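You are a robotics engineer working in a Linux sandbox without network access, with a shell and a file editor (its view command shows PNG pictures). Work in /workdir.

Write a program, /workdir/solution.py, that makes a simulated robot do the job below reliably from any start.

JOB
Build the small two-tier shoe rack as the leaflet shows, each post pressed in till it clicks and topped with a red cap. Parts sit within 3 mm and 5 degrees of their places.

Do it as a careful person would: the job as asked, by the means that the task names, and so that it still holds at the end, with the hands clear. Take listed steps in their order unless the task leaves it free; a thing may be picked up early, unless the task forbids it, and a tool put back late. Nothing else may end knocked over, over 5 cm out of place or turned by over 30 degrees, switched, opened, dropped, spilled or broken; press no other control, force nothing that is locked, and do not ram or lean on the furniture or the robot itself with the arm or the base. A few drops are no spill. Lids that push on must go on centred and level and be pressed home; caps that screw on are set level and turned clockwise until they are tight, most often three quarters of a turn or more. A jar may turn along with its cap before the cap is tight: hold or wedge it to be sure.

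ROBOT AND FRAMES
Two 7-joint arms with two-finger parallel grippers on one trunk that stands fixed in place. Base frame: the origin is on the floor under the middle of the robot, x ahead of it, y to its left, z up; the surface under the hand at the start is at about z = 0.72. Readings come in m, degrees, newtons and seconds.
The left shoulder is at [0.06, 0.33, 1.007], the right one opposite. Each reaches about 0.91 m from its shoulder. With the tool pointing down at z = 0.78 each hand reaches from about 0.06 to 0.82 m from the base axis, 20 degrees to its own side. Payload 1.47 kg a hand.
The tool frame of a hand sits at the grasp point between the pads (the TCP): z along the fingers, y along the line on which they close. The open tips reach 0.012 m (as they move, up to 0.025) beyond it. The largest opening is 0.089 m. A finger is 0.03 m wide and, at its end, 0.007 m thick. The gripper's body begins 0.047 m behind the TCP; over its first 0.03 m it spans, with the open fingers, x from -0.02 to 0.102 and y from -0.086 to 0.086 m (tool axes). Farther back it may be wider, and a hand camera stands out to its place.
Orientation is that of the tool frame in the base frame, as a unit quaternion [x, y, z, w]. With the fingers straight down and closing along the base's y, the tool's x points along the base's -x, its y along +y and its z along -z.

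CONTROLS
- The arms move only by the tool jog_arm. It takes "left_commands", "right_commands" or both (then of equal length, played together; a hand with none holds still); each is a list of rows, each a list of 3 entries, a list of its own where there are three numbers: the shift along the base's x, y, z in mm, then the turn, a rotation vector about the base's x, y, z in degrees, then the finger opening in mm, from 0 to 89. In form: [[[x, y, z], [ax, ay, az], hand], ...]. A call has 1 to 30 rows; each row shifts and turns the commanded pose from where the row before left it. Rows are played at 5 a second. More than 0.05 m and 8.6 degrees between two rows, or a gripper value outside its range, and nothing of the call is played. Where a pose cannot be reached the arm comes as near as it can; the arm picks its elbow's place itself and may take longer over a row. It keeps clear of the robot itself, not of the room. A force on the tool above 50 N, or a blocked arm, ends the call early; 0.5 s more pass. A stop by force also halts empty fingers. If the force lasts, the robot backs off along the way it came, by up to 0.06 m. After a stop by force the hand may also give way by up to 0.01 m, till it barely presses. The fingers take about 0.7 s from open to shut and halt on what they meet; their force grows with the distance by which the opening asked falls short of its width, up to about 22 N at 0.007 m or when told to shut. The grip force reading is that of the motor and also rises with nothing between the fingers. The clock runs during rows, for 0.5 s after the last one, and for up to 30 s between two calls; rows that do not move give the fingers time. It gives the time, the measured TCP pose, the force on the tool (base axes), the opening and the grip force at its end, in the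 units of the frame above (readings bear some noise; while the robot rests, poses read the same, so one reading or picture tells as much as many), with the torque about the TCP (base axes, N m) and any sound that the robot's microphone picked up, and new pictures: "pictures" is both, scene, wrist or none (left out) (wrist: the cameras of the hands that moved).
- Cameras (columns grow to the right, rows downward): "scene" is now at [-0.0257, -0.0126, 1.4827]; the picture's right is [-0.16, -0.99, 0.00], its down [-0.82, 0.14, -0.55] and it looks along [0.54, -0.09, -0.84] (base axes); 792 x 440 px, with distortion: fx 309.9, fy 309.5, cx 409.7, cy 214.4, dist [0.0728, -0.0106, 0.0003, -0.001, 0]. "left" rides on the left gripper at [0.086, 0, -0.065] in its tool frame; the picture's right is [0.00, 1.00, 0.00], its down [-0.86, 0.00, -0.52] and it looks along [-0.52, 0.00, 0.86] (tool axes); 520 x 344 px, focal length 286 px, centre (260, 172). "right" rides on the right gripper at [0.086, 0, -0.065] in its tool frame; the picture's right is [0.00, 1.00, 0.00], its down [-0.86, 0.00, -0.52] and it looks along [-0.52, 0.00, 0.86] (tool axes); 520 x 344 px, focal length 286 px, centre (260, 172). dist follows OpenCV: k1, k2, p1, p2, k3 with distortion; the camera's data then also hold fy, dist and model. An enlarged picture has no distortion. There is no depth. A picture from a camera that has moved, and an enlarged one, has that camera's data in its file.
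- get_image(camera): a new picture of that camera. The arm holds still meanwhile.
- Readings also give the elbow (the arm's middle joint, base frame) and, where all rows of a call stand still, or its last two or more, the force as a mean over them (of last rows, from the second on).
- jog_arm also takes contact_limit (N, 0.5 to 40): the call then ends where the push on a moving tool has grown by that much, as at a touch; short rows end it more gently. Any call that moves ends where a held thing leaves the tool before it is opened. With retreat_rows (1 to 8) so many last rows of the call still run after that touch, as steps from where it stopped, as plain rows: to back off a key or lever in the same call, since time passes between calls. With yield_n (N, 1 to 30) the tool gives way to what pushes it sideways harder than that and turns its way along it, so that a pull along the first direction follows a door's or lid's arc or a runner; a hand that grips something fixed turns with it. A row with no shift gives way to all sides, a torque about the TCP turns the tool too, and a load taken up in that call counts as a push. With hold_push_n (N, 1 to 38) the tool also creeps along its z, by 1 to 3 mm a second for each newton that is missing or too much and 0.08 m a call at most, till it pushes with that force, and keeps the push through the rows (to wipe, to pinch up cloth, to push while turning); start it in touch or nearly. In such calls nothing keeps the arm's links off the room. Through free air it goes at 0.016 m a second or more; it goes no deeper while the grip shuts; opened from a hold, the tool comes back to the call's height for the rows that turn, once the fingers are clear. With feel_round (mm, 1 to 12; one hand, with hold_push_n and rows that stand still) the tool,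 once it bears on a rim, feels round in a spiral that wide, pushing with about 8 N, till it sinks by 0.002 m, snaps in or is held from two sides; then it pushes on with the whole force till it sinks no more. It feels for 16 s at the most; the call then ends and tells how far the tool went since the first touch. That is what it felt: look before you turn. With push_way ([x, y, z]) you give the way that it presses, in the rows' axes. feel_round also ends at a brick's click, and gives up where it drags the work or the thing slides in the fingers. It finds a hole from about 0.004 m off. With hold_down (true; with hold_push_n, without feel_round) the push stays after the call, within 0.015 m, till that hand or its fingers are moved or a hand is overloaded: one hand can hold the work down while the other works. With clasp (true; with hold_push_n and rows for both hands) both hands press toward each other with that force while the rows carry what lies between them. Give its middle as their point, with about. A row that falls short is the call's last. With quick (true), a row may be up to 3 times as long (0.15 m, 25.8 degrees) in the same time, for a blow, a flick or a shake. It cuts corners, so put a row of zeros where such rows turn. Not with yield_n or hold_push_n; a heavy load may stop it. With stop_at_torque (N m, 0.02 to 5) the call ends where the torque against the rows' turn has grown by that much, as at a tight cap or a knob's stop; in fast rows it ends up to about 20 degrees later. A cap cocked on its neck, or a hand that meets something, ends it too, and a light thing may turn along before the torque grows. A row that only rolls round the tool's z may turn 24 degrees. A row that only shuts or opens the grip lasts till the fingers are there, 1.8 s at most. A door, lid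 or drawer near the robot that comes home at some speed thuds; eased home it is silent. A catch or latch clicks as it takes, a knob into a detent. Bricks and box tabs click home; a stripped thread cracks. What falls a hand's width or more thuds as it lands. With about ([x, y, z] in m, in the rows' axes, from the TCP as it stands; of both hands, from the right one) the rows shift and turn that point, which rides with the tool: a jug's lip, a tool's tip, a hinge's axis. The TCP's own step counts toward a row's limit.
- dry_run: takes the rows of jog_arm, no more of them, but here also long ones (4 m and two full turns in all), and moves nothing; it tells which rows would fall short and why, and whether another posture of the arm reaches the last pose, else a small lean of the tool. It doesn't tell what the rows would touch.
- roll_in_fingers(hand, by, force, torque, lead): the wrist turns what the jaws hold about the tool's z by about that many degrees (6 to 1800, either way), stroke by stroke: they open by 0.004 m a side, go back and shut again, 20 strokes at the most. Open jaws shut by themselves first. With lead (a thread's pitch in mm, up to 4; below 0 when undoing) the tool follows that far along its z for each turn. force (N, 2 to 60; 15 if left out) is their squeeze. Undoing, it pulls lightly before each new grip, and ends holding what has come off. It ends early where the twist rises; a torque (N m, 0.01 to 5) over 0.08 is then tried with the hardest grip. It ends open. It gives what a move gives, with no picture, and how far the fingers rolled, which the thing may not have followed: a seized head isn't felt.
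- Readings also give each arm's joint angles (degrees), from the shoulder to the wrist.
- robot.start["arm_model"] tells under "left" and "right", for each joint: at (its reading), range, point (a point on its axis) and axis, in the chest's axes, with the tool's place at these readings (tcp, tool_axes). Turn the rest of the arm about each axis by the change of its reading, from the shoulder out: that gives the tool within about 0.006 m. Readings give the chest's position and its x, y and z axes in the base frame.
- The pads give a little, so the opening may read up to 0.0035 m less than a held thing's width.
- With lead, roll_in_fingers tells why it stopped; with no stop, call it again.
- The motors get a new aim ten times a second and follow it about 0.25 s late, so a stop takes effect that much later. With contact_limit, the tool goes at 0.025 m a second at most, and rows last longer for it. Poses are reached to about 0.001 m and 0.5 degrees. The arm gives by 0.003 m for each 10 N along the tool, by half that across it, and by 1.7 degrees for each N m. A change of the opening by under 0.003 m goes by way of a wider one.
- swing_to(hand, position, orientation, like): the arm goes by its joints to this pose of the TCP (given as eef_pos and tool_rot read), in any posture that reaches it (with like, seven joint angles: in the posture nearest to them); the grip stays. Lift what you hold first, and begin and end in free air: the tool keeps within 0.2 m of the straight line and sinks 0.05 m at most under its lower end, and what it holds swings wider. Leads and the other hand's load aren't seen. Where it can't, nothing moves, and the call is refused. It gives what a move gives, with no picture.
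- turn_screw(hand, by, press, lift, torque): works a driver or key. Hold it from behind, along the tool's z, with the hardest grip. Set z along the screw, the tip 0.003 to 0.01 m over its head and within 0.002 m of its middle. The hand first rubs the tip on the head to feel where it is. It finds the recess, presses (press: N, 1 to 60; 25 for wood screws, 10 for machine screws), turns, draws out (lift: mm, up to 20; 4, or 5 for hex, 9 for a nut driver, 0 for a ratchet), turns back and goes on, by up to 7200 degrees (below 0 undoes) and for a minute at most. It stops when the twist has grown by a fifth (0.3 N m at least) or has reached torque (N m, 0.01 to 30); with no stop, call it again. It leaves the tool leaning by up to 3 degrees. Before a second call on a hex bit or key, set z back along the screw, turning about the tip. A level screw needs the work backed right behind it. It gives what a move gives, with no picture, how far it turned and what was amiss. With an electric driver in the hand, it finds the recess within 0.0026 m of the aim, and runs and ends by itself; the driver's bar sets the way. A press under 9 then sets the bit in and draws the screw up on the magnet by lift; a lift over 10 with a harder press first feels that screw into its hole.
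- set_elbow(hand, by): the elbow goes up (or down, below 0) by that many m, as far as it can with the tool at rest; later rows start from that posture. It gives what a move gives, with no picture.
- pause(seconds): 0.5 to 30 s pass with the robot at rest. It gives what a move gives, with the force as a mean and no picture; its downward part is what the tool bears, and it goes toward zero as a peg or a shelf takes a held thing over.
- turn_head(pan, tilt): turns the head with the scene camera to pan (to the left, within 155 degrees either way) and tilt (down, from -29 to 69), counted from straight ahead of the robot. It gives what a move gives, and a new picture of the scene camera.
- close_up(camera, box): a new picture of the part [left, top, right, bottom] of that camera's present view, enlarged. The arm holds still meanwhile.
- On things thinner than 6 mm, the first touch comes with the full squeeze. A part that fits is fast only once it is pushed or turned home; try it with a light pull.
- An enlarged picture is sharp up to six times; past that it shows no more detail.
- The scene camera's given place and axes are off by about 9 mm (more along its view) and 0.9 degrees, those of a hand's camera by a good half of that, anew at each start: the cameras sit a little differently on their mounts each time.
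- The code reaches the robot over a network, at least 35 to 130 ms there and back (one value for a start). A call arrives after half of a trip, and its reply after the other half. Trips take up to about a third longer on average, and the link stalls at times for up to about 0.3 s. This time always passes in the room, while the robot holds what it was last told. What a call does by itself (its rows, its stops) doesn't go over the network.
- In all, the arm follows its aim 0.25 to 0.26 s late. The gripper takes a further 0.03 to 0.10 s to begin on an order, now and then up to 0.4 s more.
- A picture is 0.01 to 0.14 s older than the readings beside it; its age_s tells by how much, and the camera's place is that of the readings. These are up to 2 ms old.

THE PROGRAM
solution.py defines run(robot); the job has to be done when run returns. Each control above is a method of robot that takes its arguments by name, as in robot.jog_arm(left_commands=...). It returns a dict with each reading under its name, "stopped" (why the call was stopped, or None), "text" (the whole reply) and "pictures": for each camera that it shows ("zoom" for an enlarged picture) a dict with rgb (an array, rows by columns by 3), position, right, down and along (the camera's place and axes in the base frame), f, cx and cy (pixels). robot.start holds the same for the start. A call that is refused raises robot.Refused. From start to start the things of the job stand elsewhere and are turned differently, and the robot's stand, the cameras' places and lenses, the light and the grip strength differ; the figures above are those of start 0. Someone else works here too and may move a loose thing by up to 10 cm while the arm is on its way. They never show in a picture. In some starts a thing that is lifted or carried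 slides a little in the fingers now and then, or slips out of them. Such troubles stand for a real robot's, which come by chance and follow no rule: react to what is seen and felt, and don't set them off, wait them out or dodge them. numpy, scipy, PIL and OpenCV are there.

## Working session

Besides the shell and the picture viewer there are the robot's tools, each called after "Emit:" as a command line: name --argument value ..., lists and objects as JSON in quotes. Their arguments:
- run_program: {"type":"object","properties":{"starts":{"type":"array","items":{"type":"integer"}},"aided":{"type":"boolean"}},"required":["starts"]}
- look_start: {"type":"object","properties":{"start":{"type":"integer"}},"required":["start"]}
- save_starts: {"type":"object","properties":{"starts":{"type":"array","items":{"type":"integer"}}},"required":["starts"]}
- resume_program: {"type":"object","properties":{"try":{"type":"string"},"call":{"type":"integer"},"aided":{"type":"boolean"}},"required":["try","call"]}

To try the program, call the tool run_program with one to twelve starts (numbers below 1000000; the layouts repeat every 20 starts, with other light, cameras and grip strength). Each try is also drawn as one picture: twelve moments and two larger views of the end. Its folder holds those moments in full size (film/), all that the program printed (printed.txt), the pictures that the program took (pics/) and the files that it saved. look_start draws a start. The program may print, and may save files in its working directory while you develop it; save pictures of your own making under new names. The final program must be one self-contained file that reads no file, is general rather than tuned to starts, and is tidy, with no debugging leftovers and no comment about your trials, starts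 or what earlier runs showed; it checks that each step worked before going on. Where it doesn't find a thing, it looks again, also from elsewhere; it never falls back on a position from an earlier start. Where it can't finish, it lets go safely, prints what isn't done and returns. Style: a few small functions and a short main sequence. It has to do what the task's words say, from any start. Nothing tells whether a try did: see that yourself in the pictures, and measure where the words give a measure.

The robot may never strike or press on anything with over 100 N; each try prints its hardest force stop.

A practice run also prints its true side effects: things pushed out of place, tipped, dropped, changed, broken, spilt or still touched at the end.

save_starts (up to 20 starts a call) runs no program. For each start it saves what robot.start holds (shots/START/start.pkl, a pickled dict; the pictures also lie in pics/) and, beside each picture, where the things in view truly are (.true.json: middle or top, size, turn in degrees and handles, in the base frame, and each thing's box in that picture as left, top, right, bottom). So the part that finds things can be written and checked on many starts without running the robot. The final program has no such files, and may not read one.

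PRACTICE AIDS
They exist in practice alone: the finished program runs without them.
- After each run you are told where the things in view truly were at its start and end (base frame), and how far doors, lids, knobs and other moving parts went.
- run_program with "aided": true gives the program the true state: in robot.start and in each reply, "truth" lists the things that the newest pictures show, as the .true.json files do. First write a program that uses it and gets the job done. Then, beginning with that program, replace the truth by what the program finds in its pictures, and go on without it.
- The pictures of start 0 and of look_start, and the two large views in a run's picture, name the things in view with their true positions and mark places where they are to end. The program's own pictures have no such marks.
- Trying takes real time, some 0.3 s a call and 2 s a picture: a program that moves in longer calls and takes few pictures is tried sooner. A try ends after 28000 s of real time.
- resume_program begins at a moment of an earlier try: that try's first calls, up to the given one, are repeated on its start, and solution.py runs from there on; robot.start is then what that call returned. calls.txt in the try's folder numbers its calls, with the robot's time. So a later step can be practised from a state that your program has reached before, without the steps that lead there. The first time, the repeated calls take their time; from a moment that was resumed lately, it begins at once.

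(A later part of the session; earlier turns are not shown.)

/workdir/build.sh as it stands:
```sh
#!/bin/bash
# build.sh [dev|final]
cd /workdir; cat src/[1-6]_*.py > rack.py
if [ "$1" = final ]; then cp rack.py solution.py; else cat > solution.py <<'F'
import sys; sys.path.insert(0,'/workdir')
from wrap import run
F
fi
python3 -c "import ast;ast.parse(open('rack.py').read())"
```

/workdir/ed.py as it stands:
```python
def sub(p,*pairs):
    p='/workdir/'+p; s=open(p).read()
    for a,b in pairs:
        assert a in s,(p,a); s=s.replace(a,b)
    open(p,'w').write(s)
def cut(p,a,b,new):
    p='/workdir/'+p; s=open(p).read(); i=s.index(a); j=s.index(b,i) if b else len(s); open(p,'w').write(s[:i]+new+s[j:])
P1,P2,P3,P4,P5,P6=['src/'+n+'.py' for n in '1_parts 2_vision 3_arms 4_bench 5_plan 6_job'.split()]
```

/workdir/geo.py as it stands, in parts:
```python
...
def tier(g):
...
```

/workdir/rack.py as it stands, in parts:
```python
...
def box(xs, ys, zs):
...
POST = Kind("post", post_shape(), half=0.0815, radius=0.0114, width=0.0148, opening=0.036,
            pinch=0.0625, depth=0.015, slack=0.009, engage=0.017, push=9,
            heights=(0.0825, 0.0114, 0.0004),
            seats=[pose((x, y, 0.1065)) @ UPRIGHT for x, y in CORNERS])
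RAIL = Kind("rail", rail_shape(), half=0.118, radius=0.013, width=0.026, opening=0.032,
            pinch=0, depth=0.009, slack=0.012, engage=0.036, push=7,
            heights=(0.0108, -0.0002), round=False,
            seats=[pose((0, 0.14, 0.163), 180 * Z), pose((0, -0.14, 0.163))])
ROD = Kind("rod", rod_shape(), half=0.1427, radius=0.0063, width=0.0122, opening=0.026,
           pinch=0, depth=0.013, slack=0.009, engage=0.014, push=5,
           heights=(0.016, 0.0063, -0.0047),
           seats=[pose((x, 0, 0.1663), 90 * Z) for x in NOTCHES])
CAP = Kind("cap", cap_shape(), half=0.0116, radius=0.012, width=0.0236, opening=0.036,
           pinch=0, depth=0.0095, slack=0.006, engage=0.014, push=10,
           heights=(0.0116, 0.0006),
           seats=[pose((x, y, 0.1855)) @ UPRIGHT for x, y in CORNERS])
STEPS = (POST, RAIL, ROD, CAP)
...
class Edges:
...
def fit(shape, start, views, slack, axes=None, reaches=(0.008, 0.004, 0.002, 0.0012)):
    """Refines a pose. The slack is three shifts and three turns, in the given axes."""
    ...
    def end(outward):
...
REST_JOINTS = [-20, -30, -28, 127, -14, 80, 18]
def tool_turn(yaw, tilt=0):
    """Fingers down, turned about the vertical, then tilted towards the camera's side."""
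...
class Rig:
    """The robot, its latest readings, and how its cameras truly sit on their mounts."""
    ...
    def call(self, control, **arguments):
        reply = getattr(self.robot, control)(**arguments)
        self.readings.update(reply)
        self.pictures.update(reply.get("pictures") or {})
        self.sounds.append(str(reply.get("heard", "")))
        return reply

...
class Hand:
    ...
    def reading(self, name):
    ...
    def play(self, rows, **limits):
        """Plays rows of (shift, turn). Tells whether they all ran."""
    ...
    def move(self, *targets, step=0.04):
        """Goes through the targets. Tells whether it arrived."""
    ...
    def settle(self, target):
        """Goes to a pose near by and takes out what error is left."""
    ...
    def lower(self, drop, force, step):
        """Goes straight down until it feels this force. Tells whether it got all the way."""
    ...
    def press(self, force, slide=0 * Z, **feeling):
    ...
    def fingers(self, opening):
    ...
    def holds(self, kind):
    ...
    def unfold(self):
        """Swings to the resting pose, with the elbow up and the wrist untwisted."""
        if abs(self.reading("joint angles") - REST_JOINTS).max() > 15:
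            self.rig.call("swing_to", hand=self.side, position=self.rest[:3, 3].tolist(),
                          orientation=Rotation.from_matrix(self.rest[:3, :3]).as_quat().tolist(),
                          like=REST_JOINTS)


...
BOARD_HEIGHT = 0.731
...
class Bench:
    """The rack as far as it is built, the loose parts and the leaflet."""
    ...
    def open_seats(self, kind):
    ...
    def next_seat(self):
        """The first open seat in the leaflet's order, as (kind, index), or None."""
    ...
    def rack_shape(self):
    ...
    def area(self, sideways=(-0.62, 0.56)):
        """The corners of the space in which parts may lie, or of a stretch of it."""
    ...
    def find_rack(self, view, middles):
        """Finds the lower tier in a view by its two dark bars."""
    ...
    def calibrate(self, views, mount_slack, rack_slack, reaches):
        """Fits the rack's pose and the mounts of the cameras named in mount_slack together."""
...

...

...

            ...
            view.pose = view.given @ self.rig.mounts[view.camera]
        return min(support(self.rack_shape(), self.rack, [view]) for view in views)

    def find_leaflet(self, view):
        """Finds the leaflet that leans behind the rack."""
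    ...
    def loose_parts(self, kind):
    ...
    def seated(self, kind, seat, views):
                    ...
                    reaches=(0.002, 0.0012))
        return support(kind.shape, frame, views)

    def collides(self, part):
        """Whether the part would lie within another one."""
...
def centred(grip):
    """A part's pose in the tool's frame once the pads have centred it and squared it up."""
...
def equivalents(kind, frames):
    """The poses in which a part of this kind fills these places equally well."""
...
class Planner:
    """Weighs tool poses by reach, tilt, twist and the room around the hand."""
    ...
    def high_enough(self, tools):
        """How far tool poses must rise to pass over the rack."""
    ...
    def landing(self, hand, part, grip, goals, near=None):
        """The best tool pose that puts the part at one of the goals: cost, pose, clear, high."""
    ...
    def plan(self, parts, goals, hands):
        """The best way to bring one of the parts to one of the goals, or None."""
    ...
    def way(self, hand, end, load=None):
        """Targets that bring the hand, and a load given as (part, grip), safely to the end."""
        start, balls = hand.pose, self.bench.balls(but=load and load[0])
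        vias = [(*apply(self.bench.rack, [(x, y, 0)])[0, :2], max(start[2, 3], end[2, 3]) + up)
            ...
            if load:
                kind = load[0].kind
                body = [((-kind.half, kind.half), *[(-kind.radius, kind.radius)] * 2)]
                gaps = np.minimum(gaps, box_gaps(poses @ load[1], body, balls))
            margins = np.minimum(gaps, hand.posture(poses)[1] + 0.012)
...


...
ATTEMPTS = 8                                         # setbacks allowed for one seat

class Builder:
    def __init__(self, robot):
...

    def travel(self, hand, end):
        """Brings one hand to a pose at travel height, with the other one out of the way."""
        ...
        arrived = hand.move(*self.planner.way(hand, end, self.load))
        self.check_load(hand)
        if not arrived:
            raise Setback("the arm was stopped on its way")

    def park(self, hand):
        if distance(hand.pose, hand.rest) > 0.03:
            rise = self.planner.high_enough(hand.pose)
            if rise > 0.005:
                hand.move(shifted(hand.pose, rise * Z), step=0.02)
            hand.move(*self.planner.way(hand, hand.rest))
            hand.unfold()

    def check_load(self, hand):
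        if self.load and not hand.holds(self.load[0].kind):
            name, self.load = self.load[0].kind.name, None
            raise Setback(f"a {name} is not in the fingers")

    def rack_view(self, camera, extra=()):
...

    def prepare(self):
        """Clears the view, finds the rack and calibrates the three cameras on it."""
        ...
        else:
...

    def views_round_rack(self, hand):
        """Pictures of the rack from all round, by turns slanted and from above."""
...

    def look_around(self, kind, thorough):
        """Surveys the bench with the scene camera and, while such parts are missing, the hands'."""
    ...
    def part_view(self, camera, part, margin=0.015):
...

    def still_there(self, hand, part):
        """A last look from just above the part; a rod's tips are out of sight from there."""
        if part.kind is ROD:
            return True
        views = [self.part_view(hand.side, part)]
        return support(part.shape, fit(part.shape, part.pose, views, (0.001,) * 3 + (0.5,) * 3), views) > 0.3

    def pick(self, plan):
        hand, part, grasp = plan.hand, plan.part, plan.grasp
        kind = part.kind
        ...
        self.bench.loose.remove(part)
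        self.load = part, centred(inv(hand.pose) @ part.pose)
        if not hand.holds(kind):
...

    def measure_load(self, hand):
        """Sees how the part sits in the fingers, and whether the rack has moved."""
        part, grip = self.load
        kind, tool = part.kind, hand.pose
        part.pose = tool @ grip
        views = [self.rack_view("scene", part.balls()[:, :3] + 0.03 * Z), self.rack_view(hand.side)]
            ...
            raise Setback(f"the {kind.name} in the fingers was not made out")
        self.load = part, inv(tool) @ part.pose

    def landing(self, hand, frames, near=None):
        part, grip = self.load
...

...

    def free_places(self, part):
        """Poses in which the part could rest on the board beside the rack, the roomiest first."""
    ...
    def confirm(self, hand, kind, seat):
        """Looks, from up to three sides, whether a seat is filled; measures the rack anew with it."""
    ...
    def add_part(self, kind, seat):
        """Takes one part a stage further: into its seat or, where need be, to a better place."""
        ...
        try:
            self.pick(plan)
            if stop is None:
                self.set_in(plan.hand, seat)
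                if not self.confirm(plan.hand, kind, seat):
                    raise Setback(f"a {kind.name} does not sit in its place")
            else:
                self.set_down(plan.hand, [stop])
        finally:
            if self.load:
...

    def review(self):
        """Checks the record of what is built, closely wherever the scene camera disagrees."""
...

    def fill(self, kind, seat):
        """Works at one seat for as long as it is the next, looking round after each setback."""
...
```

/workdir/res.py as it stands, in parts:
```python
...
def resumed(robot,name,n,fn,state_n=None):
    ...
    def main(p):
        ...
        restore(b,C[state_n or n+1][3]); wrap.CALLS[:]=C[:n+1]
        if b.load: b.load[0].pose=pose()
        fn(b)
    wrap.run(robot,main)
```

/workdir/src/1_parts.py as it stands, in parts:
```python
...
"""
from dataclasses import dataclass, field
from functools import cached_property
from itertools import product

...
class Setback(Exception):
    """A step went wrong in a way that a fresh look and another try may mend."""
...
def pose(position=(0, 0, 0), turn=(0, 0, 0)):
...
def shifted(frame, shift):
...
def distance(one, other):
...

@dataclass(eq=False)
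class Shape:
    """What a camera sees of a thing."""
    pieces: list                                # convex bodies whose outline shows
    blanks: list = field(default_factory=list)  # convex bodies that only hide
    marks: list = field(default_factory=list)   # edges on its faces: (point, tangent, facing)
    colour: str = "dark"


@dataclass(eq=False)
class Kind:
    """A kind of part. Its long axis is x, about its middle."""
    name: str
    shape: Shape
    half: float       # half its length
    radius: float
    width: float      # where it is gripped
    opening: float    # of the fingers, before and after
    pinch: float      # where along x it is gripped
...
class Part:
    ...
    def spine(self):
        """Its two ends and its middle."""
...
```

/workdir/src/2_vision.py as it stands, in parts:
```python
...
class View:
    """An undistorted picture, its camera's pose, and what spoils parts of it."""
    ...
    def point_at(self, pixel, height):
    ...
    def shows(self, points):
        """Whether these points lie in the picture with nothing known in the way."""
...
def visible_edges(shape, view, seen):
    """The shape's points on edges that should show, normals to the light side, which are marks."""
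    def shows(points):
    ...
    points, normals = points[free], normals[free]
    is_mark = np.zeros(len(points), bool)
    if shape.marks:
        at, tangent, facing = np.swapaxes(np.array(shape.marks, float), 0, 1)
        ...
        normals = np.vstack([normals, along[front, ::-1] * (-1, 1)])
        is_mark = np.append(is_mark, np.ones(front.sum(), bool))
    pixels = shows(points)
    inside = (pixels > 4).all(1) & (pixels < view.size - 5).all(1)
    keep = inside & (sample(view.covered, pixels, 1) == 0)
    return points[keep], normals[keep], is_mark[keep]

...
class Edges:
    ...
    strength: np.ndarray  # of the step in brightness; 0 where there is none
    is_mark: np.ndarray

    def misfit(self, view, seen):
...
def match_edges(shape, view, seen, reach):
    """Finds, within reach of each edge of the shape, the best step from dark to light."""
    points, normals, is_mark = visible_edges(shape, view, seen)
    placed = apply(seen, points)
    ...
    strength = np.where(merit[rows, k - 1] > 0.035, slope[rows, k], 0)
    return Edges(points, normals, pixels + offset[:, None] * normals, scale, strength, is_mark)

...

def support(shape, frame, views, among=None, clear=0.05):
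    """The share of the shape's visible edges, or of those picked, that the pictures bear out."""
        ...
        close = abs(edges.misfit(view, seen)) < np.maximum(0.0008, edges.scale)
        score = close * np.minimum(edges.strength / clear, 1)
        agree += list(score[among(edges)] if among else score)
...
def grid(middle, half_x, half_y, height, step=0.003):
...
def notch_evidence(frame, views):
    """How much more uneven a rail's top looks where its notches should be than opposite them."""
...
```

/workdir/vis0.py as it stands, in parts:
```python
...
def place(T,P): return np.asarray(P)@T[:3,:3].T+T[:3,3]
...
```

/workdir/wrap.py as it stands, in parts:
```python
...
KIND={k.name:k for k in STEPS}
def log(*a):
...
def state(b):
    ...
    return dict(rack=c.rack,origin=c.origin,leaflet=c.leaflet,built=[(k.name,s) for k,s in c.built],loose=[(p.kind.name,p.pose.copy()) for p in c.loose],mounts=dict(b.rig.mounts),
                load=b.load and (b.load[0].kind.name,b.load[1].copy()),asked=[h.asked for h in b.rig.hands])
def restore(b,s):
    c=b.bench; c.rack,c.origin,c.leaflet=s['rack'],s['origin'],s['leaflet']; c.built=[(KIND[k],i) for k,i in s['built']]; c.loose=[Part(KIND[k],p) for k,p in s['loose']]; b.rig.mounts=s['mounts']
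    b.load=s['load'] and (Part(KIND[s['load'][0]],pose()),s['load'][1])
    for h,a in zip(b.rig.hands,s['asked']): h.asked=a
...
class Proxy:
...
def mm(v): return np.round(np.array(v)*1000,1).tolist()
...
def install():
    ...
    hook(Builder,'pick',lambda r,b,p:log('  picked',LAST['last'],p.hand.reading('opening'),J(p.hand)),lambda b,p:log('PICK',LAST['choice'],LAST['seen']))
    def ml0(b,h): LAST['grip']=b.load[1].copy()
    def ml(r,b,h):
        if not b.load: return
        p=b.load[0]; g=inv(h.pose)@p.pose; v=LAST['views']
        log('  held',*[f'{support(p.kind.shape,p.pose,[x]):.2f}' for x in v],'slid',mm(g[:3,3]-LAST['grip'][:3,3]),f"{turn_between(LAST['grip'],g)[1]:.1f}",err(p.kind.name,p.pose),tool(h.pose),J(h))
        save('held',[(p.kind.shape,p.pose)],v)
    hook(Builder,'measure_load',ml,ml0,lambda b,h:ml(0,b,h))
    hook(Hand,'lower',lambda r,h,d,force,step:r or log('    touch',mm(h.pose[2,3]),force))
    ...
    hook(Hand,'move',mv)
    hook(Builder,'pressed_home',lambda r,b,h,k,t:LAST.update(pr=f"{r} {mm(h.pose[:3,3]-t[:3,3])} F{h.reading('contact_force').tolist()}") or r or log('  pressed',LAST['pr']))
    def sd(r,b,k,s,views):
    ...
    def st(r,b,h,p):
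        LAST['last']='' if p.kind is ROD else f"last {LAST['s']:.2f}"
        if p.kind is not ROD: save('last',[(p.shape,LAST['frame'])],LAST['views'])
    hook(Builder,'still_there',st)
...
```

```bash
cd /workdir && grep -n "is_mark\|among\|self.load" src/*.py wrap.py | cut -c1-140 | wc -l && python3 - <<'F'
from ed import *
# marks no longer need to be told apart
sub(P2,('''"""The shape's points on edges that should show, normals to the light side, which are marks."""''','''"""The shape's points on edges that should show, and their normals to the light side."""'''),
("""    is_mark = np.zeros(len(points), bool)
""",""),("""        is_mark = np.append(is_mark, np.ones(front.sum(), bool))
""",""),("return points[keep], normals[keep], is_mark[keep]","return points[keep], normals[keep]"),
("""    is_mark: np.ndarray
""",""),("points, normals, is_mark = visible_edges","points, normals = visible_edges"),(", scale, strength, is_mark)",", scale, strength)"),
("def support(shape, frame, views, among=None, clear=0.05):","def support(shape, frame, views, among=None):"),("edges.strength / clear, 1)","edges.strength / 0.05, 1)"))
sub(P3,("""        reply = getattr(self.robot, control)(**arguments)
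""","""        try:
            reply = getattr(self.robot, control)(**arguments)
        except self.robot.Refused as reason:
            raise Setback(f"{control} was refused ({reason})") from reason
"""),
("""            self.rig.call("swing_to", hand=self.side, position=self.rest[:3, 3].tolist(),
                          orientation=Rotation.from_matrix(self.rest[:3, :3]).as_quat().tolist(),
                          like=REST_JOINTS)
""","""            with suppress(Setback):  # the arm can work on in the posture that it has
                self.rig.call("swing_to", hand=self.side, position=self.rest[:3, 3].tolist(),
                              orientation=Rotation.from_matrix(self.rest[:3, :3]).as_quat().tolist(),
                              like=REST_JOINTS)
"""))
sub(P1,("from dataclasses import","from contextlib import suppress\nfrom dataclasses import"))
sub(P4,("""        return min(support(self.rack_shape(), self.rack, [view]) for view in views)
""","""        return min(np.median([support(self.rack_shape(), self.rack, [view]) for view in views
                              if view.camera == camera]) for camera in cameras)
"""),
("""        return support(kind.shape, frame, views)

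    def collides""","""        if kind is RAIL and notch_evidence(frame, views) < 0:
            return 0
        return support(kind.shape, frame, views)

    def collides"""))
cut(P6,"class Builder:","    def travel",'''@dataclass
class Load:
    """A part in the fingers."""
    hand: Hand
    part: Part
    grip: np.ndarray   # its pose in the tool's frame
    place: np.ndarray  # where it lay
    grasp: np.ndarray  # the tool's pose as it was gripped


class Builder:
    def __init__(self, robot):
        self.rig = Rig(robot)
        self.bench = Bench(self.rig)
        self.planner = Planner(self.bench)
        self.load = None

''')
sub(P6,("""        self.check_load(hand)
        if not arrived:""","""        self.check_load()
        if not arrived:"""),
("""    def check_load(self, hand):
        if self.load and not hand.holds(self.load[0].kind):
            name, self.load = self.load[0].kind.name, None
""","""    def check_load(self):
        if self.load and not self.load.hand.holds(self.load.part.kind):
            name, self.load = self.load.part.kind.name, None
"""),("self.check_load(hand)","self.check_load()"))
cut(P6,"    def prepare(self):","    def views_round_rack",'''    def locate_rack(self):
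        """Turns the head until it finds the lower tier."""
        for pan, tilt in ((0, 55), (25, 50), (-25, 50), (0, 40), (0, 66)):
            self.rig.call("turn_head", pan=pan, tilt=tilt)
            whole = View(self.rig.pictures["scene"], pose())
            middle = whole.point_at(whole.centre, BOARD_HEIGHT)
            view = self.rig.view("scene", box((-0.3, 0.3), (-0.45, 0.45), (0,)) + middle)
            if self.bench.find_rack(view, grid(middle, 0.33, 0.45, BOARD_HEIGHT + 0.012)):
                self.bench.origin = self.bench.rack
                return self.bench.find_leaflet(self.rig.view("scene", self.bench.area()))
        raise Setback("the lower tier was not found")

    def prepare(self):
        """Clears the view, finds the rack and calibrates the three cameras on it."""
        bench, rig = self.bench, self.rig
        for hand in rig.hands:
            here = hand.pose
            hand.move(shifted(here, (min(0.4 - here[0, 3], 0), 0, max(1.07 - here[2, 3], 0))))
            hand.unfold()
        rig.mounts = {camera: pose() for camera in rig.mounts}
        self.locate_rack()
        views = [self.rack_view("scene")]
        for hand in rig.hands:
            views += self.views_round_rack(hand)
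        self.park(rig.hands[-1])
        slack = {"left": (0.005, 0.5), "right": (0.005, 0.5), "scene": (0.01, 1)}
        if bench.calibrate(views, slack, (0.015, 0.015, 0.001, 0.02, 0.02, 2),
                           (0.02, 0.012, 0.008, 0.004, 0.002, 0.0012, 0.0012)) < 0.65:
            raise Setback("the cameras do not agree on the rack")
        bench.origin = bench.rack
        bench.find_leaflet(rig.view("scene", bench.area()))

''')
cut(P6,"    def still_there","    def pick",'''    def still_there(self, hand, part):
        """A last look before the fingers go down. A rod's tips show only to the scene camera."""
        camera, slack = ("scene", 0.003) if part.kind is ROD else (hand.side, 0.001)
        views = [self.part_view(camera, part)]
        frame = fit(part.shape, part.pose, views, (slack,) * 3 + (0.5,) * 3)
        hidden = part.kind is ROD and not any(views[0].shows(end[None]) for end in part.spine()[::2])
        return hidden or support(part.shape, frame, views) > 0.3

''')
sub(P6,("self.load = part, centred(inv(hand.pose) @ part.pose)","self.load = Load(hand, part, centred(inv(hand.pose) @ part.pose), part.pose, hand.pose)"),
("""    def measure_load(self, hand):""","""    def measure_load(self):"""),
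("""        part, grip = self.load
        kind, tool = part.kind, hand.pose
""","""        hand, part, grip = self.load.hand, self.load.part, self.load.grip
        kind, tool = part.kind, hand.pose
"""),
("""        self.load = part, inv(tool) @ part.pose
""","""        if kind is RAIL and notch_evidence(part.pose, views) < -0.2:
            raise Setback("the rail is the wrong way round")
        self.load.grip = inv(tool) @ part.pose
"""))
cut(P6,"    def landing(self, hand, frames","    def free_places",'''    def landing(self, frame, near=None):
        """The tool poses that bring the held part to this pose: at it, just clear, and high above."""
        load = self.load
        goals = equivalents(load.part.kind, [frame])
        cost, *poses = self.planner.landing(load.hand, load.part, load.grip, goals, near)
        if not np.isfinite(cost):
            raise Setback(f"the {load.part.kind.name} cannot be brought to its place as it is held")
        return poses

    def set_in(self, seat):
        """Puts the held part into a seat of the rack and presses it home."""
        hand, kind, bench = self.load.hand, self.load.part.kind, self.bench
        in_sight = tool_turn(180) if kind is CAP else None  # the gripper then hides it least
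        for attempt in range(4):
            tool, clear, high = self.landing(bench.rack @ kind.seats[seat], in_sight)
            aside = (bench.rack[:3, 3] - tool[:3, 3]) * (0, 0.35, 0) * (kind is POST)
            self.travel(hand, shifted(high, aside))
            self.measure_load()
            tool, clear, high = self.landing(bench.rack @ kind.seats[seat], hand.pose)
            self.travel(hand, high)
            hand.settle(shifted(tool, (kind.engage + 0.004) * Z))
            self.check_load()
            self.rig.sounds.clear()
            if self.slides_in(tool, feel=attempt > 0) and self.pressed_home(tool):
                return self.release(clear, high)
            hand.move(clear, high, step=0.008)
            self.check_load()
        raise Setback(f"a {kind.name} would not go in")

    def slides_in(self, tool, feel):
        """Lowers the held part gently to near this tool pose, easing it in where it catches."""
        hand, kind = self.load.hand, self.load.part.kind

        def caught():
            return hand.pose[2, 3] - tool[2, 3] > (0.004 if kind is ROD else 0.006)

        if hand.lower(0.012, force=kind.push - 2, step=0.001):
            hand.lower(kind.engage - 0.007, force=kind.push - 1, step=0.002)
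        if caught():
            hand.press(kind.push)
        if caught() and kind is ROD:
            axis = (tool @ self.load.grip)[:3, 0]
            high_end = axis * np.sign(axis @ np.cross(Z, hand.reading("ft_torque")))
            hand.press(kind.push, slide=-0.004 * high_end)
            hand.press(kind.push)
        elif caught() and feel:
            hand.press(kind.push, feel_round=3)
        return not caught()

    def pressed_home(self, tool):
        hand, kind = self.load.hand, self.load.part.kind
        for force in (kind.push, 2 * kind.push):
            hand.press(force)
            clicked = any("snap" in sound or "click" in sound for sound in self.rig.sounds)
            if clicked if kind is POST else hand.pose[2, 3] - tool[2, 3] < 0.0025:
                return True
        return False

    def release(self, clear, high):
        """Takes the weight off the part, opens the fingers and rises."""
        hand, kind, self.load = self.load.hand, self.load.part.kind, None
        hand.play([(0.00025 * max(hand.reading("contact_force")[2] - 1, 0) * Z, 0 * Z)])
        hand.fingers(kind.opening)
        hand.move(shifted(hand.pose, (clear[2, 3] - hand.pose[2, 3]) * Z), high, step=0.02)

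    def set_down(self, place):
        """Lays the held part down in this pose."""
        hand, part, grip = self.load.hand, self.load.part, self.load.grip
        tool, clear, high = self.landing(place, self.load.grasp)
        self.travel(hand, high)
        hand.settle(clear)
        hand.lower(clear[2, 3] - tool[2, 3] + 0.004, force=3, step=0.002)
        self.bench.loose.append(Part(part.kind, hand.pose @ grip))
        self.release(clear, high)

    def put_back(self):
        """Returns a held part to where it lay: as it was last seen to be held, or else as gripped."""
        if self.load:
            self.rise(self.load.hand)
            with suppress(Setback):
                self.set_down(self.load.place)
        if self.load:
            self.load.grip = inv(self.load.grasp) @ self.load.place
            self.set_down(self.load.place)

''')
sub(P6,("""    def park(self, hand):
        if distance(hand.pose, hand.rest) > 0.03:
            rise = self.planner.high_enough(hand.pose)
            if rise > 0.005:
                hand.move(shifted(hand.pose, rise * Z), step=0.02)
""","""    def rise(self, hand):
        lift = self.planner.high_enough(hand.pose)
        if lift > 0.005:
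            hand.move(shifted(hand.pose, lift * Z), step=0.02)

    def park(self, hand):
        if distance(hand.pose, hand.rest) > 0.03:
            self.rise(hand)
"""))
cut(P6,"        try:\n            self.pick(plan)","    def review",'''        self.pick(plan)
        if stop is not None:
            return self.set_down(stop)
        self.set_in(seat)
        if not self.confirm(plan.hand, kind, seat):
            raise Setback(f"a {kind.name} does not sit in its place")

''')
cut(P6,"    def fill(self",None,'''    def persist(self, step):
        """Runs step(number of setbacks so far) until it gets through, or has failed too often."""
        for setbacks in count():
            self.planner.variety = min(0.3 * setbacks, 1.5)
            try:
                self.put_back()
                return step(setbacks)
            except Setback as setback:
                if setbacks == ATTEMPTS:
                    raise
                print(f"Trying again: {setback}.")

    def fill(self, kind, seat, setbacks):
        """Works at one seat for as long as it is the next, looking round first where that is due."""
        if setbacks or seat == 0 or not self.bench.loose_parts(kind):
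            self.review()
            if self.bench.next_seat() == (kind, seat):
                self.look_around(kind, thorough=kind is POST or setbacks > 1)
        for _ in range(3):
            if self.bench.next_seat() != (kind, seat):
                return
            self.add_part(kind, seat)

    def build(self):
        self.persist(lambda _: self.prepare())
        for _ in range(2 * sum(len(kind.seats) for kind in STEPS)):
            if not self.bench.next_seat():
                self.persist(lambda _: self.review())
            if not self.bench.next_seat():
                return
            self.persist(partial(self.fill, *self.bench.next_seat()))

    def finish(self):
        """Leaves the hands empty and clear, and says how far the job got."""
        with suppress(Setback):
            self.put_back()
        if self.load:
            hand, above = self.load.hand, shifted(self.load.grasp, 0.2 * Z)
            hand.move(above)
            hand.lower(0.2, force=3, step=0.004)
            self.release(above, above)
        for hand in self.rig.hands if self.bench.origin is not None else ():
            self.park(hand)
        left = [f"{len(self.bench.open_seats(kind))} {kind.name}(s)" for kind in STEPS
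                if self.bench.open_seats(kind)]
        print("Not fitted: " + ", ".join(left) if left else "The shoe rack is built.")


def run(robot):
    builder = Builder(robot)
    try:
        builder.build()
    except Setback as reason:
        print(f"Stopped: {reason}.")
    builder.finish()
''')
sub(P1,("from functools import cached_property\nfrom itertools import product","from functools import cached_property, partial\nfrom itertools import count, product"))
sub(P5,('''and a load given as (part, grip), safely to the end''','''and its load, safely to the end'''),("but=load and load[0]","but=load and load.part"),("kind = load[0].kind","kind = load.part.kind"),("poses @ load[1]","poses @ load.grip"))
sub('wrap.py',("load=b.load and (b.load[0].kind.name,b.load[1].copy())","load=b.load and (b.load.part.kind.name,b.load.grip.copy(),b.load.hand.side,b.load.place.copy(),b.load.grasp.copy())"),
("b.load=s['load'] and (Part(KIND[s['load'][0]],pose()),s['load'][1])","L=s['load'] and (s['load']+('left',pose(),pose()))[:5]; b.load=L and Load(b.rig.hand(L[2]),Part(KIND[L[0]],pose()),L[1],L[3],L[4])"),
("def ml0(b,h): LAST['grip']=b.load[1].copy()","def ml0(b): LAST['grip']=b.load.grip.copy()"),("def ml(r,b,h):","def ml(r,b):"),("p=b.load[0]; g=","p=b.load.part; h=b.load.hand; g="),("lambda b,h:ml(0,b,h)","lambda b:ml(0,b)"),
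("""lambda r,b,h,k,t:LAST.update(pr=f"{r} {mm(h.pose[:3,3]-t[:3,3])} F{h.reading('contact_force').tolist()}")""","""lambda r,b,t:LAST.update(pr=f"{r} {mm(b.load.hand.pose[:3,3]-t[:3,3])} F{b.load.hand.reading('contact_force').tolist()}")"""),
("""LAST['last']='' if p.kind is ROD else f"last {LAST['s']:.2f}"
        if p.kind is not ROD: save(""","""LAST['last']=f"last {LAST['s']:.2f}"
        save("""))
sub('res.py',("        if b.load: b.load[0].pose=pose()\n",""))
F
grep -n "count" src/*.py | cut -c1-130
```

```text
23
src/1_parts.py:10:from itertools import count, product
src/1_parts.py:77:def ring(count=24):
src/1_parts.py:78:    angles = np.linspace(0, 2 * np.pi, count, endpoint=False)
src/2_vision.py:253:    # On shiny steel any two edges count that run all along it, and so do the tips' inner ends.
src/2_vision.py:260:def stick_guesses(kind, view, middles, stances, count):
src/2_vision.py:277:        if len(guesses) == count:
src/3_arms.py:131:            def leg(count, spin):
src/3_arms.py:132:                shares = np.linspace(0, 1, count + 1)[:, None]
src/3_arms.py:135:                frames = np.tile(start, (count + 1, 1, 1))
src/3_arms.py:176:        count = int(drop / step) + 1
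src/3_arms.py:177:        return self.play([(-drop / count * Z, 0 * Z)] * count, contact_limit=force)
src/4_bench.py:163:        count = len(self.loose)
src/4_bench.py:170:        return len(self.loose) > count
src/5_plan.py:60:    def whim(self, count):
src/5_plan.py:61:        return self.variety * self.chance.random(count)
src/6_job.py:375:        for setbacks in count():
```

```bash
cd /workdir && python3 - <<'F'
from ed import *
sub(P1,("import count, product","import product"))
sub(P6,("for setbacks in count():","for setbacks in range(ATTEMPTS + 1):"))
F
./build.sh dev; cat > solution.py <<'F'
import sys; sys.path.insert(0,'/workdir')
from res import *
def fn(b):
    h=b.rig.hand('left'); k=ROD
    def say(t,tool): log(t,mm(h.pose[:3,3]-tool[:3,3]),h.reading('contact_force'),h.reading('ft_torque'),'rack',mm(b.bench.rack[:2,3]-b.bench.origin[:2,3]))
    for off in ((0,1.5),(0,-1.5),(0,2.5),(0,-2.5),(0,4),(2.5,0),(-3.5,0)):
        b.measure_load()
        tool,clear,high=b.landing(b.bench.rack@k.seats[0],h.pose)
        b.travel(h,high); t=shifted(tool,(off[0]/1000,off[1]/1000,0))
        h.settle(shifted(t,(k.engage+.004)*Z)); say(f'OFF {off}',tool)
        r=b.slides_in(t,False); say(f'  in {r}',tool)
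        if r: b.pressed_home(t); say('  home',tool)
        h.move(shifted(h.pose,.02*Z),high,step=.008)
def run(robot): resumed(robot,'011_start1',254,fn)
F
```

```text
(no output)
```

Emit:
resume_program --try "011_start1" --call 254 --aided true

```text
start 1: the program ran to its end; ended at 478 s after 76 calls; force stops 0; side effects: tier rod2 is still touched; picture: runs/014_start1/film.png
truly, at the start (base frame, m): notched rail middle [0.396, -0.093, 0.742], turned 81.0 degrees; notched rail middle [0.46, -0.155, 0.742], turned 90.0 degrees; steel rod middle [0.44, 0.336, 0.747], turned 0.0 degrees; steel rod middle [0.44, 0.386, 0.747], turned 0.0 degrees; steel rod middle [0.44, 0.436, 0.747], turned 0.0 degrees; steel rod middle [0.44, 0.486, 0.747], turned 0.0 degrees; red end cap middle [0.292, 0.244, 0.742], turned 38.0 degrees; red end cap middle [0.29, 0.303, 0.742], turned -3.0 degrees; red end cap middle [0.291, 0.101, 0.742], turned 103.0 degrees; red end cap middle [0.387, -0.278, 0.742], turned 56.0 degrees; round post middle [0.34, -0.225, 0.813], turned -90.0 degrees; round post middle [0.41, -0.225, 0.813], turned -90.0 degrees; round post middle [0.48, -0.225, 0.813], turned -90.0 degrees; round post middle [0.55, -0.225, 0.813], turned -90.0 degrees; lower tier middle [0.47, 0.12, 0.752], turned -90.0 degrees; yellow duster middle [0.585, -0.448, 0.74], its own corners [[0.63, -0.352, 0.73], [0.6, -0.438, 0.72], [0.557, -0.54, 0.729], [0.576, -0.558, 0.747]], 19% lying open
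truly, at the end (base frame, m): notched rail middle [0.468, 0.258, 0.894], turned -90.0 degrees; notched rail middle [0.468, -0.022, 0.894], turned 90.0 degrees; steel rod middle [0.44, 0.336, 0.747], turned 0.0 degrees; steel rod middle [0.535, 0.119, 0.956], turned -90.0 degrees; steel rod middle [0.44, 0.436, 0.747], turned 0.0 degrees; steel rod middle [0.44, 0.486, 0.747], turned 0.0 degrees; red end cap middle [0.292, 0.244, 0.742], turned 38.0 degrees; red end cap middle [0.29, 0.303, 0.742], turned -3.0 degrees; red end cap middle [0.291, 0.101, 0.742], turned 103.0 degrees; red end cap middle [0.387, -0.278, 0.742], turned 56.0 degrees; round post middle [0.364, 0.258, 0.838], turned -15.0 degrees; round post middle [0.574, 0.258, 0.838], turned -90.0 degrees; round post middle [0.363, -0.022, 0.838], turned -105.0 degrees; round post middle [0.573, -0.022, 0.838], turned -60.0 degrees; lower tier middle [0.468, 0.118, 0.752], turned -90.0 degrees; shoe rack work board middle [0.44, 0.12, 0.734], turned -90.0 degrees
```

```bash
cd /workdir && cat runs/014_start1/log.txt | cut -c1-150
```

```text
256    0   held 0.96 slid [-0.2, 0.0, -0.2] 0.2 err[0.3, 0.2, -0.7] y-90 yaw90 tilt-0 J[38,10,-15,104,2,66,-68]
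261  383 OFF (0, 1.5) [0.1, 0.9, 19.1] [ 0.  -0.4 -0.4] [-0.01  0.02 -0.03] rack [0.5, 0.1]
263  388   in True [0.0, 1.0, 0.4] [0.  0.4 1.4] [-0.13  0.02  0.01] rack [0.5, 0.1]
264  389   home [0.0, 0.8, 0.4] [0.  0.4 5. ] [ 0.02 -0.01  0.02] rack [0.5, 0.1]
267  392   held 0.93 slid [-0.6, -0.0, 0.2] -0.2 err[0.1, 0.9, -0.3] y-90 yaw90 tilt-1 J[36,10,-14,105,2,66,-67]
272  396 OFF (0, -1.5) [-0.7, -1.7, 18.0] [-0.6  0.5 -0.5] [0.01 0.   0.01] rack [0.3, 0.2]
274  401   in True [-0.3, -1.3, 0.1] [0.5 1.  2.2] [ 0.01  0.   -0.05] rack [0.3, 0.2]
275  403   home [-0.1, -1.4, 0.1] [-1.6  0.6  5.9] [ 0.1   0.04 -0.05] rack [0.3, 0.2]
278  405   held 0.93 slid [0.3, -0.0, 0.2] -0.0 err[0.2, 1.1, -0.2] y-90 yaw90 tilt-0 J[35,10,-12,105,2,65,-68]
281  408 OFF (0, 2.5) [-0.2, 2.7, 18.3] [ 0.2  0.1 -0.6] [ 0.01 -0.03 -0.01] rack [0.3, 0.0]
282  411     touch 918.8 3
283  413     pressed on 3.7 {}
284  415     pressed on 3.9 {'slide': array([ 0.00000619, -0.00399999,  0.00000336])}
285  416     pressed on 3.5 {}
285  416   in True [0.1, -1.3, -0.8] [-0.9  0.9  2.5] [-0.33  0.   -0.04] rack [0.3, 0.0]
286  418   home [0.3, -1.4, -0.9] [-1.1  0.9  4.9] [-0.29  0.04 -0.05] rack [0.3, 0.0]
289  421   held 0.98 slid [-0.0, 0.0, 0.5] -0.1 err[-0.6, 0.6, -0.4] y-90 yaw90 tilt-0 J[34,10,-11,105,2,65,-67]
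294  425 OFF (0, -2.5) [-0.0, -2.9, 18.1] [-0.1 -0.1  0. ] [ 0.01 -0.01 -0.02] rack [0.3, 0.1]
295  428     touch 917.1 3
296  430     pressed on 7.6 {}
296  430   in True [0.3, -1.6, 0.4] [-0.4  1.8  2.8] [-0.32  0.   -0.07] rack [0.3, 0.1]
297  432   home [0.2, -1.6, 0.3] [0.5 1.3 2.8] [-0.25 -0.02  0.03] rack [0.3, 0.1]
300  434   held 0.93 slid [0.1, 0.0, 0.5] -0.2 err[0.4, 0.6, -0.7] y-90 yaw90 tilt-0 J[33,10,-10,105,2,66,-67]
302  437 OFF (0, 4) [0.2, 4.2, 17.7] [ 0.1  0.9 -0.7] [0.02 0.   0.02] rack [0.3, -0.1]
303  439     touch 919.9 3
304  441     pressed on 3.8 {}
306  445     pressed on 4.0 {}
306  445   in True [0.8, -1.0, 0.2] [-0.6  0.8  2.1] [-0.37  0.01 -0.06] rack [0.3, -0.1]
307  446   home [0.8, -1.0, -0.8] [-0.8 -0.7  3.9] [-0.29 -0.01 -0.03] rack [0.3, -0.1]
310  449   held 0.93 slid [-0.1, 0.0, -0.8] -0.4 err[0.4, 0.8, -0.4] y-90 yaw90 tilt-0 J[32,10,-9,105,2,65,-67]
313  452 OFF (2.5, 0) [2.3, -0.4, 18.0] [ 1.1  0.3 -0.5] [-0.01 -0.03  0.01] rack [0.4, -0.1]
314  455     touch 918.0 3
315  457     pressed on 8.9 {}
315  457   in True [1.4, -0.7, 0.2] [-2.7 -0.5  1.1] [-0.02  0.05 -0.02] rack [0.4, -0.1]
316  459   home [1.5, -0.6, -0.2] [-4.6 -0.3  3.2] [0.01 0.04 0.  ] rack [0.4, -0.1]
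319  461   held 0.91 slid [-0.1, -0.0, -1.1] 0.4 err[0.3, 1.2, 0.9] y-90 yaw90 tilt1 J[31,10,-8,105,2,65,-68]
324  466 OFF (-3.5, 0) [-2.9, 0.5, 17.6] [-0.5 -1.  -0.4] [ 0.01 -0.03  0.01] rack [0.5, -0.1]
325  468     touch 919.1 3
328  474     pressed on 5.9 {}
328  474   in True [-3.0, -3.1, 2.8] [3.3 2.2 0.3] [-0.04 -0.02 -0.15] rack [0.5, -0.1]
329  475   home [-3.0, -3.3, 1.2] [0.2 3.9 3.3] [-0.13  0.   -0.06] rack [0.5, -0.1]
330  478 END real 238 cpu 3
```

```bash
cd /workdir && python3 - <<'F'
from ed import *
sub(P6,("""            high_end = axis * np.sign(axis @ np.cross(Z, hand.reading("ft_torque")))
            hand.press(kind.push, slide=-0.004 * high_end)
""","""            high_end = np.clip(axis @ np.cross(Z, hand.reading("ft_torque")) / 0.12, -1, 1) * axis
            hand.press(kind.push, slide=-0.004 * high_end)
"""))
F
./build.sh dev
```

```text
(no output)
```

Emit:
run_program --starts '[9,2,3,4]' --aided true

```text
start 9: the program ran to its end; ended at 808 s after 531 calls; force stops 0; side effects: none; picture: runs/015_start9/film.png
truly, at the start (base frame, m): notched rail middle [0.736, -0.228, 0.742], turned 92.0 degrees; notched rail middle [0.733, -0.28, 0.742], turned 87.0 degrees; steel rod middle [0.59, 0.236, 0.747], turned 0.0 degrees; steel rod middle [0.59, 0.286, 0.747], turned 0.0 degrees; steel rod middle [0.59, 0.336, 0.747], turned 0.0 degrees; steel rod middle [0.59, 0.386, 0.747], turned 0.0 degrees; red end cap middle [0.445, -0.153, 0.742], turned -52.0 degrees; red end cap middle [0.459, -0.066, 0.742], turned 162.0 degrees; red end cap middle [0.453, 0.099, 0.742], turned 89.0 degrees; red end cap middle [0.436, 0.197, 0.742], turned 155.0 degrees; round post middle [0.49, -0.325, 0.813], turned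 -90.0 degrees; round post middle [0.56, -0.325, 0.813], turned -90.0 degrees; round post middle [0.63, -0.325, 0.813], turned -90.0 degrees; round post middle [0.7, -0.325, 0.813], turned -90.0 degrees; lower tier middle [0.62, 0.02, 0.752], turned -90.0 degrees; shoe rack work board middle [0.59, 0.02, 0.734], turned -90.0 degrees
truly, at the end (base frame, m): notched rail middle [0.62, 0.16, 0.894], turned -90.0 degrees; notched rail middle [0.621, -0.12, 0.894], turned 90.0 degrees; steel rod middle [0.554, 0.02, 0.898], turned -90.0 degrees; steel rod middle [0.687, 0.021, 0.898], turned -90.0 degrees; steel rod middle [0.642, 0.021, 0.898], turned -90.0 degrees; steel rod middle [0.599, 0.02, 0.898], turned -90.0 degrees; red end cap middle [0.726, -0.12, 0.917], turned -128.0 degrees; red end cap middle [0.515, -0.12, 0.917], turned -4.0 degrees; red end cap middle [0.516, 0.16, 0.917], turned -106.0 degrees; red end cap middle [0.726, 0.16, 0.917], turned 138.0 degrees; round post middle [0.726, 0.16, 0.838], turned -45.0 degrees; round post middle [0.516, 0.16, 0.838], turned -45.0 degrees; round post middle [0.516, -0.12, 0.838], turned -45.0 degrees; round post middle [0.726, -0.12, 0.838], turned -75.0 degrees
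The shoe rack is built.

start 2: the program ran to its end; ended at 540 s after 290 calls; force stops 0; side effects: none; picture: runs/015_start2/film.png
truly, at the start (base frame, m): notched rail middle [0.478, -0.297, 0.742], turned 90.0 degrees; notched rail middle [0.51, -0.427, 0.742], turned -85.0 degrees; steel rod middle [0.44, 0.186, 0.747], turned 0.0 degrees; steel rod middle [0.44, 0.236, 0.747], turned 0.0 degrees; steel rod middle [0.44, 0.286, 0.747], turned 0.0 degrees; steel rod middle [0.44, 0.336, 0.747], turned 0.0 degrees; red end cap middle [0.305, -0.07, 0.742], turned -116.0 degrees; red end cap middle [0.314, 0.142, 0.742], turned 52.0 degrees; red end cap middle [0.287, -0.301, 0.742], turned 133.0 degrees; red end cap middle [0.498, -0.229, 0.742], turned -156.0 degrees; round post middle [0.34, -0.375, 0.813], turned -90.0 degrees; round post middle [0.41, -0.375, 0.813], turned -90.0 degrees; round post middle [0.48, -0.375, 0.813], turned -90.0 degrees; round post middle [0.55, -0.375, 0.813], turned -90.0 degrees; yellow duster middle [0.585, -0.598, 0.74], its own corners [[0.63, -0.502, 0.73], [0.6, -0.588, 0.72], [0.557, -0.69, 0.729], [0.575, -0.708, 0.747]], 19% lying open; lower tier middle [0.47, -0.03, 0.752], turned -90.0 degrees
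truly, at the end (base frame, m): notched rail middle [0.478, -0.297, 0.742], turned 90.0 degrees; notched rail middle [0.51, -0.427, 0.742], turned -85.0 degrees; steel rod middle [0.44, 0.186, 0.747], turned 0.0 degrees; steel rod middle [0.44, 0.236, 0.747], turned 0.0 degrees; steel rod middle [0.44, 0.286, 0.747], turned 0.0 degrees; steel rod middle [0.44, 0.336, 0.747], turned 0.0 degrees; red end cap middle [0.305, -0.07, 0.742], turned -116.0 degrees; red end cap middle [0.314, 0.142, 0.742], turned 52.0 degrees; red end cap middle [0.287, -0.301, 0.742], turned 133.0 degrees; red end cap middle [0.498, -0.229, 0.742], turned -156.0 degrees; round post middle [0.34, -0.375, 0.813], turned -90.0 degrees; round post middle [0.41, -0.375, 0.813], turned -90.0 degrees; round post middle [0.48, -0.375, 0.813], turned -90.0 degrees; round post middle [0.55, -0.375, 0.813], turned -90.0 degrees
Trying again: the cameras do not agree on the rack.
Trying again: the cameras do not agree on the rack.
Trying again: the cameras do not agree on the rack.
Trying again: the cameras do not agree on the rack.
Trying again: the cameras do not agree on the rack.
Trying again: the cameras do not agree on the rack.
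Trying again: the cameras do not agree on the rack.
Trying again: the cameras do not agree on the rack.
Stopped: the cameras do not agree on the rack.
Not fitted: 4 post(s), 2 rail(s), 4 rod(s), 4 cap(s)

start 3: the program ran to its end; ended at 755 s after 535 calls; force stops 0; side effects: none; picture: runs/015_start3/film.png
truly, at the start (base frame, m): notched rail middle [0.401, -0.404, 0.742], turned 84.0 degrees; notched rail middle [0.46, -0.255, 0.742], turned 90.0 degrees; steel rod middle [0.44, 0.236, 0.747], turned 0.0 degrees; steel rod middle [0.44, 0.286, 0.747], turned 0.0 degrees; steel rod middle [0.44, 0.336, 0.747], turned 0.0 degrees; steel rod middle [0.44, 0.386, 0.747], turned 0.0 degrees; red end cap middle [0.315, 0.157, 0.742], turned 41.0 degrees; red end cap middle [0.279, -0.252, 0.742], turned -88.0 degrees; red end cap middle [0.3, -0.107, 0.742], turned 93.0 degrees; red end cap middle [0.291, -0.187, 0.742], turned 141.0 degrees; round post middle [0.34, -0.325, 0.813], turned -90.0 degrees; round post middle [0.41, -0.325, 0.813], turned -90.0 degrees; round post middle [0.48, -0.325, 0.813], turned -90.0 degrees; round post middle [0.55, -0.325, 0.813], turned -90.0 degrees; lower tier middle [0.47, 0.02, 0.752], turned -90.0 degrees; shoe rack work board middle [0.44, 0.02, 0.734], turned -90.0 degrees
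truly, at the end (base frame, m): notched rail middle [0.468, -0.119, 0.894], turned 90.0 degrees; notched rail middle [0.471, 0.162, 0.894], turned -91.0 degrees; steel rod middle [0.404, 0.022, 0.897], turned -90.0 degrees; steel rod middle [0.535, 0.021, 0.898], turned -90.0 degrees; steel rod middle [0.491, 0.022, 0.898], turned -91.0 degrees; steel rod middle [0.447, 0.021, 0.898], turned -91.0 degrees; red end cap middle [0.363, -0.118, 0.917], turned -158.0 degrees; red end cap middle [0.366, 0.163, 0.917], turned -104.0 degrees; red end cap middle [0.573, -0.119, 0.917], turned -73.0 degrees; red end cap middle [0.576, 0.161, 0.917], turned -159.0 degrees; round post middle [0.366, 0.162, 0.838], turned -60.0 degrees; round post middle [0.363, -0.118, 0.838], turned -16.0 degrees; round post middle [0.576, 0.16, 0.838], turned -45.0 degrees; round post middle [0.573, -0.12, 0.838], turned -30.0 degrees
Trying again: a rail has moved.
The shoe rack is built.

start 4: the program ran to its end; ended at 839 s after 544 calls; force stops 0; side effects: none; picture: runs/015_start4/film.png
truly, at the start (base frame, m): notched rail middle [0.383, -0.34, 0.742], turned 84.0 degrees; notched rail middle [0.46, -0.205, 0.742], turned 90.0 degrees; steel rod middle [0.44, 0.286, 0.747], turned 0.0 degrees; steel rod middle [0.44, 0.336, 0.747], turned 0.0 degrees; steel rod middle [0.44, 0.386, 0.747], turned 0.0 degrees; steel rod middle [0.44, 0.436, 0.747], turned 0.0 degrees; red end cap middle [0.352, 0.249, 0.742], turned 85.0 degrees; red end cap middle [0.295, 0.095, 0.742], turned -112.0 degrees; red end cap middle [0.276, -0.06, 0.742], turned -162.0 degrees; red end cap middle [0.504, -0.139, 0.742], turned 111.0 degrees; round post middle [0.34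, -0.275, 0.813], turned -90.0 degrees; round post middle [0.41, -0.275, 0.813], turned -90.0 degrees; round post middle [0.48, -0.275, 0.813], turned -90.0 degrees; round post middle [0.55, -0.275, 0.813], turned -90.0 degrees; lower tier middle [0.47, 0.07, 0.752], turned -90.0 degrees; shoe rack work board middle [0.44, 0.07, 0.734], turned -90.0 degrees
truly, at the end (base frame, m): notched rail middle [0.472, -0.069, 0.894], turned 90.0 degrees; notched rail middle [0.47, 0.211, 0.894], turned -90.0 degrees; steel rod middle [0.405, 0.07, 0.898], turned -90.0 degrees; steel rod middle [0.537, 0.071, 0.898], turned -90.0 degrees; steel rod middle [0.493, 0.072, 0.898], turned -90.0 degrees; steel rod middle [0.449, 0.071, 0.898], turned -90.0 degrees; red end cap middle [0.367, -0.069, 0.917], turned -16.0 degrees; red end cap middle [0.575, 0.211, 0.917], turned -49.0 degrees; red end cap middle [0.365, 0.21, 0.917], turned -12.0 degrees; red end cap middle [0.576, -0.068, 0.917], turned 171.0 degrees; round post middle [0.575, 0.211, 0.838], turned -89.0 degrees; round post middle [0.365, 0.21, 0.838], turned -90.0 degrees; round post middle [0.366, -0.07, 0.838], turned -30.0 degrees; round post middle [0.576, -0.068, 0.838], turned -90.0 degrees
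Trying again: a rail has moved.
The shoe rack is built.
```

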